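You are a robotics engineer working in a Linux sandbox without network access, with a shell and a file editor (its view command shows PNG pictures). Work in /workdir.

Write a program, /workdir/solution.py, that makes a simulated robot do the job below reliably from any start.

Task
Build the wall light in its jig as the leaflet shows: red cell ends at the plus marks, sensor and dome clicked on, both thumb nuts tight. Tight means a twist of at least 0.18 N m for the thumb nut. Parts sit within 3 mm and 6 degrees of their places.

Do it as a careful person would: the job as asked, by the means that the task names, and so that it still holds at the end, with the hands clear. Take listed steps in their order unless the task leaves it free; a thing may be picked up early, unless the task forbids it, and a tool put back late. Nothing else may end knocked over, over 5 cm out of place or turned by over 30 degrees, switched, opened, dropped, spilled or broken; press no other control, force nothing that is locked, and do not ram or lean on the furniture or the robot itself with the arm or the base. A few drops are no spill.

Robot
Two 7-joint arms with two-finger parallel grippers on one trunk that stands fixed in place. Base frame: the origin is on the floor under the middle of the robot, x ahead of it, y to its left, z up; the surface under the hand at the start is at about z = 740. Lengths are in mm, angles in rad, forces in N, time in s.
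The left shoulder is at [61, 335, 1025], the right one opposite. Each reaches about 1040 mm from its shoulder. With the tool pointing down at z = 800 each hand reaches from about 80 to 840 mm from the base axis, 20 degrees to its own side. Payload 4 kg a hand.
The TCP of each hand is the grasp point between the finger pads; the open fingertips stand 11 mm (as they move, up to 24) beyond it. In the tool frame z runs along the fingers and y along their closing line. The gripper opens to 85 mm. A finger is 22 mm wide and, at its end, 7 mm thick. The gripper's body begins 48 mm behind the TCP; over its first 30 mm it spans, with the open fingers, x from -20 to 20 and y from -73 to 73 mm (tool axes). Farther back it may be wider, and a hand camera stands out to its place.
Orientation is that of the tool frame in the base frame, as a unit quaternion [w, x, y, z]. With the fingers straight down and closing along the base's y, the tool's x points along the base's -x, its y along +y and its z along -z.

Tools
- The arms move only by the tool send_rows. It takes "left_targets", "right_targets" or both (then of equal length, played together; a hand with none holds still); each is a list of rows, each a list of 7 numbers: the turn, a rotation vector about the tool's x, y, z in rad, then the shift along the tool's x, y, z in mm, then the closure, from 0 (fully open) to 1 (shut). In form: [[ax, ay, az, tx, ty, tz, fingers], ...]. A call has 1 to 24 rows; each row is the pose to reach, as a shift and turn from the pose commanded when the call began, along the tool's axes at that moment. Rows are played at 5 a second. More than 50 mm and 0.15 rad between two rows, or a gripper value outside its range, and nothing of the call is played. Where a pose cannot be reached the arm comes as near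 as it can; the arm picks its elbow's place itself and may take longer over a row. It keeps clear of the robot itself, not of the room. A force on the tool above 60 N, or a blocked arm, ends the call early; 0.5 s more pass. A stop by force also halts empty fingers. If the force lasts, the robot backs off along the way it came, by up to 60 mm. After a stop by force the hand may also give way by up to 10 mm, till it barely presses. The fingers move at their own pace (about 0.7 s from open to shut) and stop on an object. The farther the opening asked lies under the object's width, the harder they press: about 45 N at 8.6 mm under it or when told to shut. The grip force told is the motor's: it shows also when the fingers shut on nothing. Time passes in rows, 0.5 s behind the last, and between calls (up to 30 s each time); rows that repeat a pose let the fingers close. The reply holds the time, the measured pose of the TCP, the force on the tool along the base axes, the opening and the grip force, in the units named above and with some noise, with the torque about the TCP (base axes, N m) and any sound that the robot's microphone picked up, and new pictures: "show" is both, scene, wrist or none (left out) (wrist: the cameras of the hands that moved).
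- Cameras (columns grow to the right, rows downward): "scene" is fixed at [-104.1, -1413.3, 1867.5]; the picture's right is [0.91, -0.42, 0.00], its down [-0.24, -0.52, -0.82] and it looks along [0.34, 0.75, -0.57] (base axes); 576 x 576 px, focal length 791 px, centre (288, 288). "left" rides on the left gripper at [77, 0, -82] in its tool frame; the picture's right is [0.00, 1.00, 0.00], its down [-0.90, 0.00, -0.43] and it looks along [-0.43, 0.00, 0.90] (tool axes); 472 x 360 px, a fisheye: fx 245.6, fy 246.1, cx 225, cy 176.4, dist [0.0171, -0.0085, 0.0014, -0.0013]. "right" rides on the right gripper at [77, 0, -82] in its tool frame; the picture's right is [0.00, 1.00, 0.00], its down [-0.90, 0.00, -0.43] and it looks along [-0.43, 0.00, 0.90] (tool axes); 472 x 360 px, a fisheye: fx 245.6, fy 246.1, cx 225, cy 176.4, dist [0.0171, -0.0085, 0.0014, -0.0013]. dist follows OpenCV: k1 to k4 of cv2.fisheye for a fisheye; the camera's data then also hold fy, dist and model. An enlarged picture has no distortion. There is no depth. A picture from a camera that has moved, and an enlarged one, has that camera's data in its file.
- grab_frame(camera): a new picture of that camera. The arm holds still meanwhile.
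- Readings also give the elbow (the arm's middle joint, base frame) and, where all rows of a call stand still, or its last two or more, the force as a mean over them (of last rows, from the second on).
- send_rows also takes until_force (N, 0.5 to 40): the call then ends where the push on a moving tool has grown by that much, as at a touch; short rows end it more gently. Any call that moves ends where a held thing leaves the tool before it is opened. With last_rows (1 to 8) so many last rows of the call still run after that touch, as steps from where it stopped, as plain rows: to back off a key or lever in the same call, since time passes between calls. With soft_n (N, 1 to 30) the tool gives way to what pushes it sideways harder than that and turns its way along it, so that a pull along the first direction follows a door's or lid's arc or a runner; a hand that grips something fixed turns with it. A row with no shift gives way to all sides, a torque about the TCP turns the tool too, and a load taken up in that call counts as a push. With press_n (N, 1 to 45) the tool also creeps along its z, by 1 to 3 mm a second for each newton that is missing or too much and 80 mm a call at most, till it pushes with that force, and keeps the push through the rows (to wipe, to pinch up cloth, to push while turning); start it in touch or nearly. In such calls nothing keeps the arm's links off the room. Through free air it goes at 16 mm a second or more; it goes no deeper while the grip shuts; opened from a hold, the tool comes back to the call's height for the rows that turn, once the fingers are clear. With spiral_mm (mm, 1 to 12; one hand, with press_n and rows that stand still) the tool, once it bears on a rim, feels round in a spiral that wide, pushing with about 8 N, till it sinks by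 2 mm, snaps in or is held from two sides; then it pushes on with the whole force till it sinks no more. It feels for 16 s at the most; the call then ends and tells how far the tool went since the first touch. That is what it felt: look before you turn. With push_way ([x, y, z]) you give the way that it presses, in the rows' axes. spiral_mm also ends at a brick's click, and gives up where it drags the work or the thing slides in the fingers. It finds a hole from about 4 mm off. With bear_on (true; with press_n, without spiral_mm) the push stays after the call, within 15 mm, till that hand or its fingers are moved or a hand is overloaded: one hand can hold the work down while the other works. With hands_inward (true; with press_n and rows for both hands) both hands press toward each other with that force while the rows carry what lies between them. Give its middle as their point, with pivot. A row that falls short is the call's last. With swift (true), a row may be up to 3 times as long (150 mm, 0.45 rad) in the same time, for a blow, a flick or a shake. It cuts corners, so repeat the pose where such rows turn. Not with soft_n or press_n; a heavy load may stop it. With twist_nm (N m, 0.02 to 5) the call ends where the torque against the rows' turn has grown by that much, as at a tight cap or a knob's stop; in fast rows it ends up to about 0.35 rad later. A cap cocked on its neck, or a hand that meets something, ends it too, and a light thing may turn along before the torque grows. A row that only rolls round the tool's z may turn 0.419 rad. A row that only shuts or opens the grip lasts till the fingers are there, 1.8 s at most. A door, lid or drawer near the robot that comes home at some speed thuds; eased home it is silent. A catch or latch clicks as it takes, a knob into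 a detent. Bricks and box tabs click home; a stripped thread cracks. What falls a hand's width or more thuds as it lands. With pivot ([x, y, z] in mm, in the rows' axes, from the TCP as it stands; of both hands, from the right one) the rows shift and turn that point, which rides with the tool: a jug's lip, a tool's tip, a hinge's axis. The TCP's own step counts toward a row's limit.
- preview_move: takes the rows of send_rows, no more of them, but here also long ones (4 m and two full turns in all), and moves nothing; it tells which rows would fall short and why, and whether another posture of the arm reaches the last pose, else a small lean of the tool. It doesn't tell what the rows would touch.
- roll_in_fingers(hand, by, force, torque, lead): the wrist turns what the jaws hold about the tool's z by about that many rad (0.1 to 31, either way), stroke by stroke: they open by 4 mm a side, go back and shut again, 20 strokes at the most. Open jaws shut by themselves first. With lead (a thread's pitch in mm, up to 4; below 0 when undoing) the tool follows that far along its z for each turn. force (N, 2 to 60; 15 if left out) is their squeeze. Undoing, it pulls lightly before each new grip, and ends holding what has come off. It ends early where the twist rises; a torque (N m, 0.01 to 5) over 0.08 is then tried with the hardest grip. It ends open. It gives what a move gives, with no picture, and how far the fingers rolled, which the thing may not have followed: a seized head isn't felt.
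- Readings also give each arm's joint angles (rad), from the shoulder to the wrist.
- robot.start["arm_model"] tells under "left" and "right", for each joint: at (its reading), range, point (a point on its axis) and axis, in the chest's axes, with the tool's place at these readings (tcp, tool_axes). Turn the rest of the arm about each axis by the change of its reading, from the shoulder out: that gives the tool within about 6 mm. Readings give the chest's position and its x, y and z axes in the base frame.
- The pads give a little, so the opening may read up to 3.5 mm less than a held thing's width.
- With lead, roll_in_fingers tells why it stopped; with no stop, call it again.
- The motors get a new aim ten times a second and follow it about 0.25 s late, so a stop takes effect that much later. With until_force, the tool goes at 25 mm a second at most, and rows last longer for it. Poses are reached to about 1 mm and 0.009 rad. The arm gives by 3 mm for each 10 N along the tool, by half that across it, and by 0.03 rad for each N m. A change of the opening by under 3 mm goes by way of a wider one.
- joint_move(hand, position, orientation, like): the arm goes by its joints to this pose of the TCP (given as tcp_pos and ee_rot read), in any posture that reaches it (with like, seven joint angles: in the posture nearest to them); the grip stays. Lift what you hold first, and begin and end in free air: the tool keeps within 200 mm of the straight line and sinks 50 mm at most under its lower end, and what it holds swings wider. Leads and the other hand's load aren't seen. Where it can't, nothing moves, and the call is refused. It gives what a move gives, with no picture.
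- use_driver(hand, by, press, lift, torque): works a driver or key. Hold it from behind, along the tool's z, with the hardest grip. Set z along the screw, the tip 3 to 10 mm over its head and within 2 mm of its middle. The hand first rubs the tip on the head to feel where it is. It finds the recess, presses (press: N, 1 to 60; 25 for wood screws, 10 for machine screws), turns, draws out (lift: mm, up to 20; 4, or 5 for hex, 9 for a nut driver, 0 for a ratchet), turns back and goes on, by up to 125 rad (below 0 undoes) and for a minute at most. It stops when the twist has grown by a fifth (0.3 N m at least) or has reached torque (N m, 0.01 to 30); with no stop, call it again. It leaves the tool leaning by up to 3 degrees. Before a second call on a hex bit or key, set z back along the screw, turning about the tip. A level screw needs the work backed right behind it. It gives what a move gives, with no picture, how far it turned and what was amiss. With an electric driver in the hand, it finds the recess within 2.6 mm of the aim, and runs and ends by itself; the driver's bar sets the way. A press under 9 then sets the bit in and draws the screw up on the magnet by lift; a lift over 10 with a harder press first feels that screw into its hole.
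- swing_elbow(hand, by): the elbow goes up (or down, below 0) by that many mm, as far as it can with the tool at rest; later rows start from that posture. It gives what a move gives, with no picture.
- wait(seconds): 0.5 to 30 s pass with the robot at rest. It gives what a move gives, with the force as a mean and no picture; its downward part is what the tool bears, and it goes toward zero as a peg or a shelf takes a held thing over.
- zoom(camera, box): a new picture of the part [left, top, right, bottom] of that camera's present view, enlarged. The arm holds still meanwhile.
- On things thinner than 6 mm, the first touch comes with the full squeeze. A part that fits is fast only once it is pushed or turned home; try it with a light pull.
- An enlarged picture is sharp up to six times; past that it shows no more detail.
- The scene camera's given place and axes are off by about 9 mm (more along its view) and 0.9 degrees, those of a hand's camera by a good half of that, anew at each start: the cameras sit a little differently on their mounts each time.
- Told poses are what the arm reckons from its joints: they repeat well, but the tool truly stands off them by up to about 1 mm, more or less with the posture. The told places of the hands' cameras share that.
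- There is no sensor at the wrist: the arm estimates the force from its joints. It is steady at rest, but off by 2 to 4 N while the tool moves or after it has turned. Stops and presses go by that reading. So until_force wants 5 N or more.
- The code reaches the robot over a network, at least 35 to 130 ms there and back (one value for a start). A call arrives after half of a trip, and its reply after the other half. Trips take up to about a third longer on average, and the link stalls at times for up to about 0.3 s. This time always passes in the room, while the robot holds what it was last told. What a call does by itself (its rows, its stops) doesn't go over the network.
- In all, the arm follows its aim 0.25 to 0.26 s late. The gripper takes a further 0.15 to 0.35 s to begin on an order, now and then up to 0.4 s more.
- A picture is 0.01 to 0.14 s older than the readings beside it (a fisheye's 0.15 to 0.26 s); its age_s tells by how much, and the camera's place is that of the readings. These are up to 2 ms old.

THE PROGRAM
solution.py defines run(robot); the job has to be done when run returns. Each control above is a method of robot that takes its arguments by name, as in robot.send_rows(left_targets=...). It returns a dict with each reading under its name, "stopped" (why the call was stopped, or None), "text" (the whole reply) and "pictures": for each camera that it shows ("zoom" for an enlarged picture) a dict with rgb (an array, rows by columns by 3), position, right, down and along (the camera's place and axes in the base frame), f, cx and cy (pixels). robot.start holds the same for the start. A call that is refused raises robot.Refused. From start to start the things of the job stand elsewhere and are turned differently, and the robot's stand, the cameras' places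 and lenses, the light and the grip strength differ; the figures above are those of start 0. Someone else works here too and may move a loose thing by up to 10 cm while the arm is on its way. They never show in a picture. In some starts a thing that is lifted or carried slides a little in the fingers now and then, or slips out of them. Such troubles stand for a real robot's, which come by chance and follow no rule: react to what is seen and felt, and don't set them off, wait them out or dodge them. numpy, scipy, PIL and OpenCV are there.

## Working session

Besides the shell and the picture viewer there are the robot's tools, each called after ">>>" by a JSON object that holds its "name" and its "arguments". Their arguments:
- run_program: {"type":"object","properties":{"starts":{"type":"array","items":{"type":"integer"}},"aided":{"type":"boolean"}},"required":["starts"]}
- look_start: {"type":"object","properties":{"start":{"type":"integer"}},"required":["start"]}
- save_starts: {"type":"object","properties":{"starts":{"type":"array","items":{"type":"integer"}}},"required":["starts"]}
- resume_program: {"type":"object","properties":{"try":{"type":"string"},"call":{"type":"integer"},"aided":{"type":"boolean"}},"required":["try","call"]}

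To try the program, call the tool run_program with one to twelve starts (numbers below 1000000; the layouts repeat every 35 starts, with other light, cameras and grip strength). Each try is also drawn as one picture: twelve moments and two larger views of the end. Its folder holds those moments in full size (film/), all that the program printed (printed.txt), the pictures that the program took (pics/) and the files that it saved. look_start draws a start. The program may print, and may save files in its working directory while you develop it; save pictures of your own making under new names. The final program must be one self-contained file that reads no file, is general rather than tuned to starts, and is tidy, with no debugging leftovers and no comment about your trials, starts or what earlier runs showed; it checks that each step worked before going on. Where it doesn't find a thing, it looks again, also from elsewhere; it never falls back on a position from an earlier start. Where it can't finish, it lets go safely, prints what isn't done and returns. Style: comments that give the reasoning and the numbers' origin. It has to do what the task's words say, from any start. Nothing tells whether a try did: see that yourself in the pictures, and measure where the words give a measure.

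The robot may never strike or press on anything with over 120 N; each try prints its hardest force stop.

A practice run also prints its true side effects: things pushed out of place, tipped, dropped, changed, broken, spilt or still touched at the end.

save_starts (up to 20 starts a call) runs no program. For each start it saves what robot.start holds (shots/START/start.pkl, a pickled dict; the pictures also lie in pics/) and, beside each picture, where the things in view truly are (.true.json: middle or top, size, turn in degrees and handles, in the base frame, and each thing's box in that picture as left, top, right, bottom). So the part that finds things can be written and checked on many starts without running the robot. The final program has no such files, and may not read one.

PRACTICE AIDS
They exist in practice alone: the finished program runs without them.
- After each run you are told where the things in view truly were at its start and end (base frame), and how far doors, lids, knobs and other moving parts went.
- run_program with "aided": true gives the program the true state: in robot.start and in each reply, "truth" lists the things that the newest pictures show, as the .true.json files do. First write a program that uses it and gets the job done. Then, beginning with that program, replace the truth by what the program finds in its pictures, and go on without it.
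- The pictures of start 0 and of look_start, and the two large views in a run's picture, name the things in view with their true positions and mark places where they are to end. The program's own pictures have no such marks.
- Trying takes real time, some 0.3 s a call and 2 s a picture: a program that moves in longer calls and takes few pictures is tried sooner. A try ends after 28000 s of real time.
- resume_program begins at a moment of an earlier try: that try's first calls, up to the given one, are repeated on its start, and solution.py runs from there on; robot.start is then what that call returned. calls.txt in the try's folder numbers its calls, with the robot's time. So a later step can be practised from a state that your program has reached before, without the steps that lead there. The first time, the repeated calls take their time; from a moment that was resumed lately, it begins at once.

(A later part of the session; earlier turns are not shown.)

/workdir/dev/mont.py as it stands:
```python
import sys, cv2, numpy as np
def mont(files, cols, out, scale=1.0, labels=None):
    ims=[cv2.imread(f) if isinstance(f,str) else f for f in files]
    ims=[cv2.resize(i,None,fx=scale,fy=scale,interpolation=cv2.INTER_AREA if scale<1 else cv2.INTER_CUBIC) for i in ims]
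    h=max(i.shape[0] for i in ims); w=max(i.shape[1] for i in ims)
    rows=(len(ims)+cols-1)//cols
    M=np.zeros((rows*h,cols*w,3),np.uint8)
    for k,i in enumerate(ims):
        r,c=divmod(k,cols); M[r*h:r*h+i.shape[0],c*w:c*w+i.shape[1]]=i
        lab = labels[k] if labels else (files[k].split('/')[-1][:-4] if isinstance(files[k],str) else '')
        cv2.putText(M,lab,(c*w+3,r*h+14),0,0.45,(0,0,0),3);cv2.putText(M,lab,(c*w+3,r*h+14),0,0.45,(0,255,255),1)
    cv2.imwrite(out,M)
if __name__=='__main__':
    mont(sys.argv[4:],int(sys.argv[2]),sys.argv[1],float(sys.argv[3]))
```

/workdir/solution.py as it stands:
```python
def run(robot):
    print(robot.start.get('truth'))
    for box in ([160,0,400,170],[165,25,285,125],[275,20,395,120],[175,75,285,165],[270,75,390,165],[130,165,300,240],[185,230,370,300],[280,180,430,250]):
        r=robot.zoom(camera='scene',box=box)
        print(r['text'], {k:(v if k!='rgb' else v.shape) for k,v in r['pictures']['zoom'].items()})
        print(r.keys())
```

View /workdir/tmp/m.png

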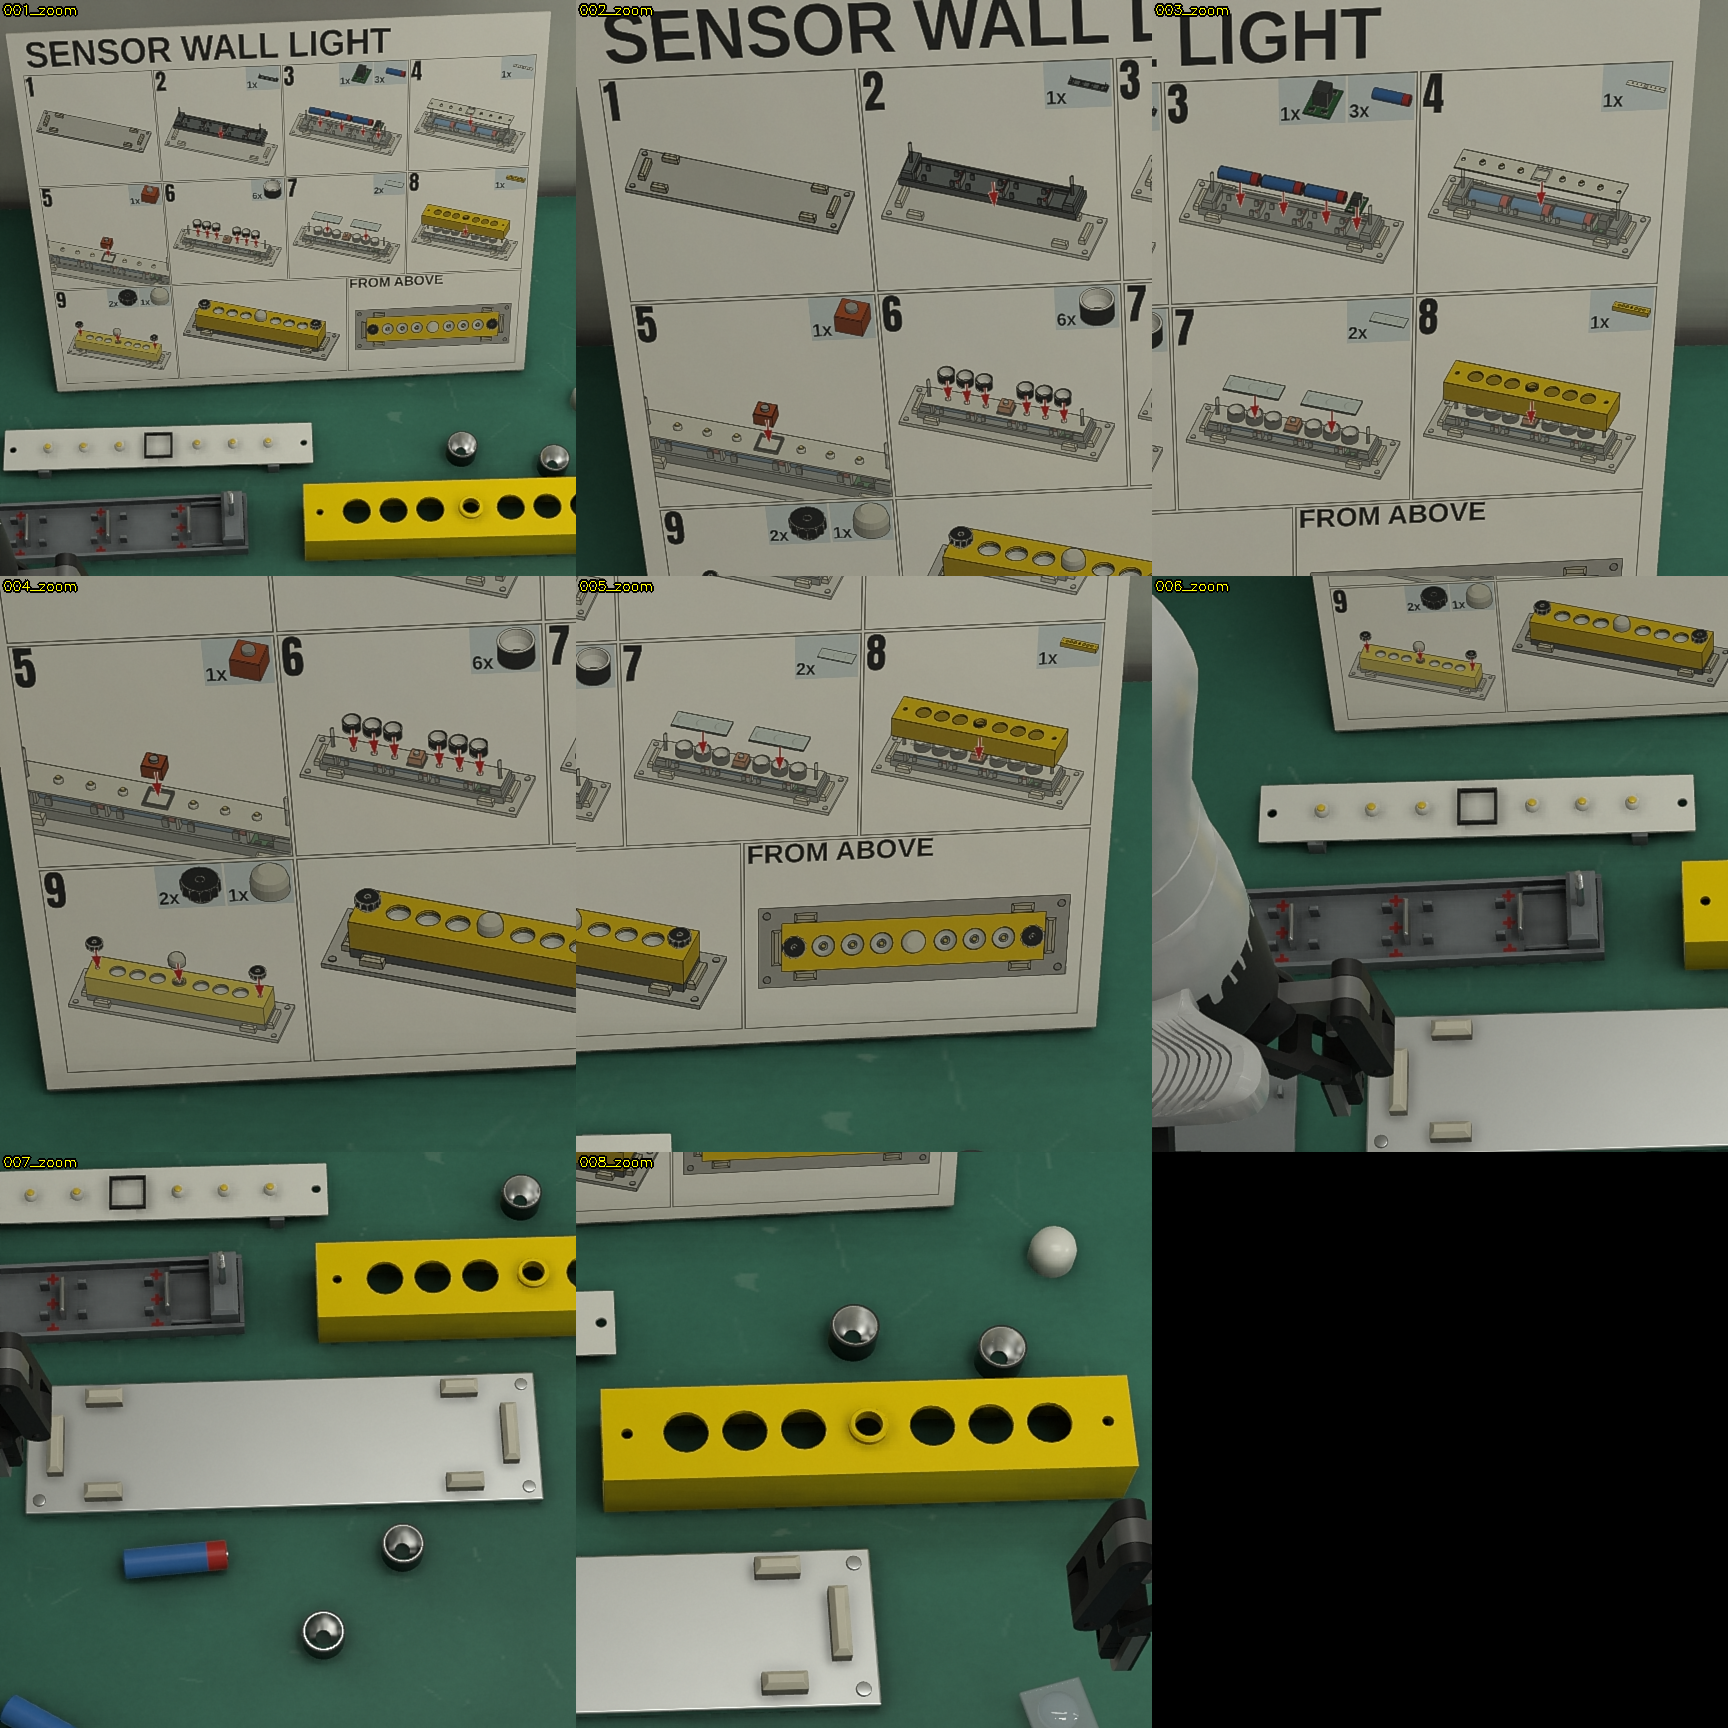

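```bash
cd /workdir; cat > dev/base0.py <<'EOF'
import numpy as np, cv2, time, os, pickle
from scipy.spatial.transform import Rotation as Rot

def down(yaw):
    c, s = np.cos(yaw), np.sin(yaw)
    return np.array([[c, s, 0], [s, -c, 0], [0, 0, -1.0]])

class Arm:
    def __init__(s, robot, side):
        s.robot, s.side = robot, side
        s.take(robot.start)
        s.cp, s.cR = s.p.copy(), s.R.copy()
        s.grip = 0.0 if s.width > 80 else 1 - s.width / 85
    def take(s, r):
        s.r = r
        s.p = np.array(r[s.side + '_tcp_pos'])
        w, x, y, z = r[s.side + '_ee_rot']
        s.R = Rot.from_quat([x, y, z, w]).as_matrix()
        s.width = r[s.side + '_width']
        s.q = np.array(r[s.side + '_joint angles'])
        s.F = np.array(r[s.side + '_contact_force'])
    def send(s, poses, **kw):
        rows = [[*Rot.from_matrix(s.cR.T @ R).as_rotvec(), *(s.cR.T @ (p - s.cp)), g] for p, R, g in poses]
        r = s.robot.send_rows(**{s.side + '_targets': [[float(v) for v in row] for row in rows]}, **kw)
        s.take(r)
        s.cp, s.cR, s.grip = poses[-1]
        if r['stopped']:
            print('STOP', r['stopped']); s.cp, s.cR = s.p.copy(), s.R.copy()
        return r
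    def go(s, p, R=None, w=None, step=40, turn=0.14, **kw):
        p = np.array(p, float); R = s.cR if R is None else R
        g = s.grip if w is None else 1 - w / 85
        rv = Rot.from_matrix(s.cR.T @ R).as_rotvec()
        n = int(max(1, np.ceil(np.linalg.norm(p - s.cp) / step), np.ceil(np.linalg.norm(rv) / turn)))
        P = [(s.cp + (p - s.cp) * k / n, s.cR @ Rot.from_rotvec(rv * k / n).as_matrix(), g) for k in range(1, n + 1)]
        for i in range(0, n, 20):
            r = s.send(P[i:i + 20], **kw)
            if r['stopped']: break
        print(s.side, 'go', p.round(1), 'err', (s.p - p).round(2), Rot.from_matrix(s.R @ R.T).as_rotvec().round(4), 'q', s.q, 'F', s.F, 'w', s.width, 't', r['time'])
        return r
EOF
cat dev/base0.py > solution.py; cat >> solution.py <<'EOF'
def run(robot):
    t0=time.time()
    L, R = Arm(robot,'left'), Arm(robot,'right')
    def snap(a, boxes=()):
        r=robot.grab_frame(camera=a.side)
        print(r['text'][:200], [ (t['name'],t['centre'],t['size'],t['yaw']) for t in r['truth']] if isinstance(r['truth'],list) else r['truth'])
        for b in boxes:
            r=robot.zoom(camera=a.side,box=b)
            print(b, r['text'], {k:(v if k!='rgb' else v.shape) for k,v in r['pictures']['zoom'].items()}, r['truth'])
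        print('real',time.time()-t0)
    d=np.radians
    R.go([450,-400,1000])
    r=L.go([688,304,900]); print(r['text']); snap(L,[[45,0,405,360],[165,116,285,236],[20,100,140,220]])
    L.go([688,220,840]); snap(L,[[125,76,325,276]])
    L.go([688,390,840]); snap(L,[[125,76,325,276]])
    L.go([775,564,840]); snap(L,[[185,126,265,206]])
    L.go([489,558,840]); snap(L,[[185,126,265,206]])
    L.go([560,400,840]); snap(L,[[125,76,325,276]])
    L.go([560,400,1000])
    R.go([501,-123,840]); snap(R,[[165,106,285,226]])
    R.go([618,-155,840]); snap(R,[[185,126,265,206]])
    R.go([540,-240,840]); snap(R,[[165,106,285,226]])
    R.go([800,-160,860]); snap(R,[[165,106,285,226]])
EOF
```

```text
(no output)
```

>>> {"name": "run_program", "arguments": {"starts": [3], "aided": true}}

```text
start 3: the program ran to its end; ended at 30 s after 34 calls; force stops 0; side effects: none; picture: runs/005_start3/film.png
truly, at the start (base frame, mm): back case middle [688.0, 304.0, 771.0], turned -89.0 degrees; light hood middle [683.0, -25.0, 761.0], turned -90.0 degrees; lamp strip middle [765.0, 240.0, 755.0], turned -90.0 degrees; lithium cell middle [591.0, 550.0, 749.0], turned -10.0 degrees; lithium cell middle [394.0, 284.0, 749.0], turned -121.0 degrees; lithium cell middle [504.0, 209.0, 749.0], turned -86.0 degrees; driver board middle [775.0, 564.0, 749.0], turned 156.0 degrees; reflector cup middle [331.0, -200.0, 748.0], turned -149.0 degrees; reflector cup middle [758.0, -26.0, 748.0], turned 31.0 degrees; reflector cup middle [618.0, -155.0, 748.0], turned -30.0 degrees; reflector cup middle [451.0, 119.0, 748.0], turned -64.0 degrees; reflector cup middle [742.0, -105.0, 748.0], turned -19.0 degrees; reflector cup middle [507.0, 67.0, 748.0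], turned 46.0 degrees; triple lens middle [501.0, -123.0, 745.0], turned -166.0 degrees; triple lens middle [493.0, -302.0, 745.0], turned -21.0 degrees; sensor block middle [489.0, 558.0, 749.0], turned 92.0 degrees
truly, at the end (base frame, mm): back case middle [688.0, 304.0, 771.0], turned -89.0 degrees; light hood middle [683.0, -25.0, 761.0], turned -90.0 degrees; lamp strip middle [765.0, 240.0, 755.0], turned -90.0 degrees; lithium cell middle [591.0, 550.0, 749.0], turned -10.0 degrees; lithium cell middle [394.0, 284.0, 749.0], turned -121.0 degrees; lithium cell middle [504.0, 209.0, 749.0], turned -86.0 degrees; driver board middle [775.0, 564.0, 749.0], turned 156.0 degrees; reflector cup middle [331.0, -200.0, 748.0], turned -149.0 degrees; reflector cup middle [758.0, -26.0, 748.0], turned 31.0 degrees; reflector cup middle [618.0, -155.0, 748.0], turned -30.0 degrees; reflector cup middle [451.0, 119.0, 748.0], turned -64.0 degrees; reflector cup middle [742.0, -105.0, 748.0], turned -19.0 degrees; reflector cup middle [507.0, 67.0, 748.0], turned 46.0 degrees; triple lens middle [501.0, -123.0, 745.0], turned -166.0 degrees; triple lens middle [493.0, -302.0, 745.0], turned -21.0 degrees; sensor block middle [489.0, 558.0, 749.0], turned 92.0 degrees
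1e-03, 1.0e+00, 1.0e-04]), 'down': array([ 0.9012, -0.002 ,  0.4333]), 'along': array([ 4.333e-01, -9.000e-04, -9.012e-01]), 'f': 922.0, 'cx': 235.8, 'cy': 278.0, 'age_s': 0.21, 'rgb': (472, 472, 3)} [{'name': 'back case', 'centre': [688.0, 304.0, 771.0], 'size': [280.0, 54.0, 62.0], 'yaw': -89.0, 'tilt': 0, 'foot_top_z': [740.0, 801.0]}, {'name': 'light hood', 'centre': [683.0, -25.0, 761.0], 'size': [280.0, 54.0, 41.0], 'yaw': -90.0, 'tilt': 0, 'foot_top_z': [740.0, 781.0]}, {'name': 'lamp strip', 'centre': [765.0, 240.0, 755.0], 'size': [269.0, 40.0, 6.0], 'yaw': -90.0, 'tilt': 0, 'foot_top_z': [752.0, 758.0]}, {'name': 'lithium cell', 'centre': [591.0, 550.0, 749.0], 'size': [65.0, 18.0, 18.0], 'yaw': -10.0, 'tilt': 51, 'foot_top_z': [736.0, 762.0]}, {'name': 'lithium cell', 'centre': [394.0, 284.0, 749.0], 'size': [65.0, 18.0, 18.0], 'yaw': -121.0, 'tilt': 0, 'foot_top_z': [740.0, 758.0]}, {'name': 'lithium cell', 'centre': [504.0, 209.0, 749.0], 'size': [65.0, 18.0, 18.0], 'yaw': -86.0, 'tilt': 0, 'foot_top_z': [740.0, 758.0]}, {'name': 'driver board', 'centre': [775.0, 564.0, 749.0], 'size': [26.0, 36.0, 18.0], 'yaw': 156.0, 'tilt': 0, 'foot_top_z': [740.0, 758.0]}, {'name': 'reflector cup', 'centre': [331.0, -200.0, 748.0], 'size': [27.0, 27.0, 16.0], 'yaw': -149.0, 'tilt': 0, 'foot_top_z': [740.0, 756.0]}, {'name': 'reflector cup', 'centre': [758.0, -26.0, 748.0], 'size': [27.0, 27.0, 16.0], 'yaw': 31.0, 'tilt': 0, 'foot_top_z': [740.0, 756.0]}, {'name': 'reflector cup', 'centre': [618.0, -155.0, 748.0], 'size': [27.0, 27.0, 16.0], 'yaw': -30.0, 'tilt': 0, 'foot_top_z': [740.0, 756.0]}, {'name': 'reflector cup', 'centre': [451.0, 119.0, 748.0], 'size': [27.0, 27.0, 16.0], 'yaw': -64.0, 'tilt': 0, 'foot_top_z': [740.0, 756.0]}, {'name': 'reflector cup', 'centre':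 [742.0, -105.0, 748.0], 'size': [27.0, 27.0, 16.0], 'yaw': -19.0, 'tilt': 0, 'foot_top_z': [740.0, 756.0]}, {'name': 'reflector cup', 'centre': [507.0, 67.0, 748.0], 'size': [27.0, 27.0, 16.0], 'yaw': 46.0, 'tilt': 0, 'foot_top_z': [740.0, 756.0]}, {'name': 'triple lens', 'centre': [501.0, -123.0, 745.0], 'size': [92.0, 33.0, 11.0], 'yaw': -166.0, 'tilt': 0, 'foot_top_z': [740.0, 751.0]}, {'name': 'triple lens', 'centre': [493.0, -302.0, 745.0], 'size': [92.0, 33.0, 11.0], 'yaw': -21.0, 'tilt': 0, 'foot_top_z': [740.0, 751.0]}, {'name': 'sensor block', 'centre': [489.0, 558.0, 749.0], 'size': [20.0, 20.0, 18.0], 'yaw': 92.0, 'tilt': 0, 'foot_top_z': [740.0, 758.0]}]
real 65.58077549934387
```

```bash
cd /workdir; cut -c1-330 runs/005_start3/printed.txt | grep -v "^ \|back case', \[" | head -70; python3 dev/mont.py tmp/m.png 4 1 $(ls runs/005_start3/pics/*.png | tail -n +4 | head -12);python3 dev/mont.py tmp/m2.png 4 1 $(ls runs/005_start3/pics/*.png | tail -n +16)
```

```text
right go [ 450. -400. 1000.] err [0.4 0.  0.1] [ 0.004 -0.002  0.   ] q [-0.749  0.351 -0.764  1.695  0.255  1.201  3.065] F [-1.8 -0.4  1.6] w 85.3 t 2.2
left go [688. 304. 900.] err [-0.1  0.   1. ] [0. 0. 0.] q [-0.309  1.087 -1.07   0.929  0.89   1.508  2.669] F [2.5 0.8 1.1] w 85.3 t 5.2
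time: 5.2
left_tcp_pos: [687.9, 304.0, 901.0]
left_ee_rot: [0.0, -0.001, 1.0, -0.001]
left_contact_force: [2.5, 0.8, 1.1]
left_torque: [-0.15, 0.33, -0.02]
left_width: 85.3
left_grip_force: 0.0
left_joint angles: [-0.309, 1.087, -1.07, 0.929, 0.89, 1.508, 2.669]
left_elbow: [410.0, 451.0, 1225.1]
right_tcp_pos: [450.0, -400.0, 1000.2]
right_ee_rot: [0.0, 0.0, 1.0, 0.0]
right_contact_force: [-1.1, 0.9, 1.2]
right_torque: [-0.17, -0.31, -0.06]
right_width: 85.3
right_grip_force: 0.0
right_joint angles: [-0.745, 0.349, -0.761, 1.695, 0.255, 1.201, 3.063]
right_elbow: [158.0, -430.1, 1422.0]
left joints allow a turn about the tool's z of: [0.349, -6.283]
chest position: [0.1, 0.1, 1024.8]
chest axes: [[1.0, 0.0, 0.0], [0.0, 1.0, 0.0], [0.0, 0.0, 1.0]]
[45, 0, 405, 360] 0.81 times; it has an f, cx and cy of its own {'position': array([610.3, 303.6, 984.4]), 'right': array([-1.0e-04,  1.0e+00, -1.3e-03]), 'down': array([9.022e-01, 8.000e-04, 4.314e-01]), 'along': array([ 0.4314, -0.0011, -0.9022]), 'f': 199.0, 'cx': 235.8, 'cy': 228.0, 'age_s': 0.198, 'rgb': (472, 472, 3)} [{'n
[165, 116, 285, 236] 3.79 times; it has an f, cx and cy of its own {'position': array([610.3, 303.6, 984.4]), 'right': array([-2.0e-04,  1.0e+00, -1.3e-03]), 'down': array([9.022e-01, 8.000e-04, 4.313e-01]), 'along': array([ 0.4313, -0.0011, -0.9022]), 'f': 929.6, 'cx': 235.8, 'cy': 237.5, 'age_s': 0.208, 'rgb': (472, 472, 3)} [
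[20, 100, 140, 220] 2.46 times; it has an f, cx and cy of its own {'position': array([610.3, 303.6, 984.4]), 'right': array([-2.0e-04,  1.0e+00, -1.3e-03]), 'down': array([9.023e-01, 8.000e-04, 4.312e-01]), 'along': array([ 0.4312, -0.0011, -0.9023]), 'f': 604.3, 'cx': 689.7, 'cy': 293.1, 'age_s': 0.194, 'rgb': (472, 472, 3)} [{
real 11.978787183761597
left go [688. 220. 840.] err [0.1 0.3 0.4] [0.004 0.002 0.002] q [-0.168  1.161 -1.012  0.956  0.909  1.405  2.525] F [0.3 0.  1.5] w 85.3 t 7.1
[125, 76, 325, 276] 2.10 times; it has an f, cx and cy of its own {'position': array([610.6, 219.4, 924.1]), 'right': array([ 5.e-04,  1.e+00, -2.e-04]), 'down': array([ 9.026e-01, -3.000e-04,  4.305e-01]), 'along': array([ 4.305e-01, -4.000e-04, -9.026e-01]), 'f': 516.7, 'cx': 235.8, 'cy': 236.7, 'age_s': 0.209, 'rgb': (472, 47
real 16.266107320785522
left go [688. 390. 840.] err [-0.7 -0.4  0.3] [-0.004 -0.    -0.002] q [-0.463  1.162 -1.056  1.     0.937  1.401  2.768] F [-2.1 -1.7 -2.4] w 85.3 t 9.0
[125, 76, 325, 276] 2.10 times; it has an f, cx and cy of its own {'position': array([610.1, 390. , 923.6]), 'right': array([ 0.    ,  1.    , -0.0026]), 'down': array([0.9024, 0.0011, 0.4309]), 'along': array([ 0.4309, -0.0023, -0.9024]), 'f': 516.7, 'cx': 235.8, 'cy': 236.7, 'age_s': 0.213, 'rgb': (472, 472, 3)} [{'name': 'bac
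real 22.063941955566406
left go [775. 564. 840.] err [-36.  -69.5   0.3] [-0.004 -0.006  0.002] q [-0.443  1.443 -1.726  0.518  1.637  1.754  3.06 ] F [-0.4 -0.2 -0.7] w 85.3 t 12.5
[185, 126, 265, 206] 5.77 times; it has an f, cx and cy of its own {'position': array([661.2, 494.4, 923.1]), 'right': array([-9.e-04,  1.e+00, -5.e-03]), 'down': array([0.8999, 0.003 , 0.436 ]), 'along': array([ 0.436 , -0.0041, -0.9   ]), 'f': 1416.4, 'cx': 235.8, 'cy': 297.6, 'age_s': 0.191, 'rgb': (472, 472, 3)} [{'name': 'b
real 29.550996780395508
left go [489. 558. 840.] err [-36.1 -70.2  -1. ] [ 0.004 -0.002  0.002] q [-1.114  1.396 -1.752  1.859  1.353  1.691  2.363] F [-1.5 -0.9  0.2] w 85.3 t 15.8
[185, 126, 265, 206] 5.77 times; it has an f, cx and cy of its own {'position': array([375.5, 487.1, 921.9]), 'right': array([-0.0012,  1.    ,  0.0013]), 'down': array([9.011e-01, 5.000e-04, 4.337e-01]), 'along': array([ 0.4337,  0.0017, -0.9011]), 'f': 1416.4, 'cx': 235.8, 'cy': 297.6, 'age_s': 0.187, 'rgb': (472, 472, 3)} [{'
real 35.819210052490234
left go [560. 400. 840.] err [-35.6 -70.   -0.8] [ 0.004 -0.002  0.002] q [-0.691  1.36  -1.679  1.716  1.347  1.644  2.094] F [ 0.4 -0.2 -0.1] w 85.3 t 18.5
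[125, 76, 325, 276] 2.10 times; it has an f, cx and cy of its own {'position': array([446.7, 329.3, 922.3]), 'right': array([-0.0012,  1.    ,  0.0018]), 'down': array([9.013e-01, 3.000e-04, 4.334e-01]), 'along': array([ 0.4333,  0.0021, -0.9013]), 'f': 516.7, 'cx': 235.8, 'cy': 236.7, 'age_s': 0.195, 'rgb': (472, 472, 3)} [{'na
real 42.55785894393921
left go [ 560.  400. 1000.] err [-35.9 -70.2  -0.3] [ 0.004 -0.004  0.002] q [-0.688  1.04  -1.737  1.47   1.052  1.765  2.26 ] F [ 0.6 -0.3  0.1] w 85.3 t 20.3
right go [ 501. -123.  840.] err [-0.3  0.2 -0.1] [-0.002  0.     0.   ] q [ 0.065  0.744 -0.611  1.641  0.51   0.923  2.276] F [-2.2 -3.   1.4] w 85.3 t 22.9
[165, 106, 285, 226] 3.75 times; it has an f, cx and cy of its own {'position': array([ 422.9, -121.6,  920.5]), 'right': array([ 2.1e-03,  1.0e+00, -1.0e-04]), 'down': array([ 0.902 , -0.0019,  0.4317]), 'along': array([ 0.4317, -0.0011, -0.902 ]), 'f': 922.0, 'cx': 235.8, 'cy': 278.0, 'age_s': 0.195, 'rgb': (472, 472, 3)} [{'n
real 50.2355055809021
right go [ 618. -155.  840.] err [ 0.1 -0.4 -0.7] [0.002 0.004 0.   ] q [ 0.012  0.929 -0.602  1.237  0.522  1.133  2.498] F [-2.3 -1.4  0.3] w 85.3 t 24.6
[185, 126, 265, 206] 5.77 times; it has an f, cx and cy of its own {'position': array([ 540. , -154.4,  920.1]), 'right': array([2.2e-03, 1.0e+00, 1.0e-04]), 'down': array([ 0.9024, -0.002 ,  0.4309]), 'along': array([ 4.309e-01, -9.000e-04, -9.024e-01]), 'f': 1416.4, 'cx': 235.8, 'cy': 297.6, 'age_s': 0.22, 'rgb': (472, 472, 3)
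real 55.47336745262146
right go [ 540. -240.  840.] err [ 0.5 -0.4  0.5] [ 0.    -0.002  0.   ] q [-0.202  0.75  -0.634  1.637  0.527  0.929  2.517] F [-1.8 -0.2  0.6] w 85.3 t 26.3
[165, 106, 285, 226] 3.75 times; it has an f, cx and cy of its own {'position': array([ 462.7, -238.8,  920.9]), 'right': array([0.0018, 1.    , 0.    ]), 'down': array([ 0.9019, -0.0017,  0.4321]), 'along': array([ 4.321e-01, -8.000e-04, -9.019e-01]), 'f': 922.0, 'cx': 235.8, 'cy': 278.0, 'age_s': 0.221, 'rgb': (472, 472, 3)} [
real 59.34220266342163
right go [ 800. -160.  860.] err [-35.9 -10.4  -3.6] [ 0.    -0.002  0.   ] q [ 0.218  1.379 -0.546  0.023  0.545  1.742  2.911] F [-2.3 -2.1 -0.5] w 85.3 t 29.6
[165, 106, 285, 226] 3.75 times; it has an f, cx and cy of its own {'position': array([ 686.2, -169.5,  936.8]), 'right': array([2.1e-03, 1.0e+00, 1.0e-04]), 'down': array([ 0.9012, -0.002 ,  0.4333]), 'along': array([ 4.333e-01, -9.000e-04, -9.012e-01]), 'f': 922.0, 'cx': 235.8, 'cy': 278.0, 'age_s': 0.21, 'rgb': (472, 472, 3)}
real 65.58077549934387
```

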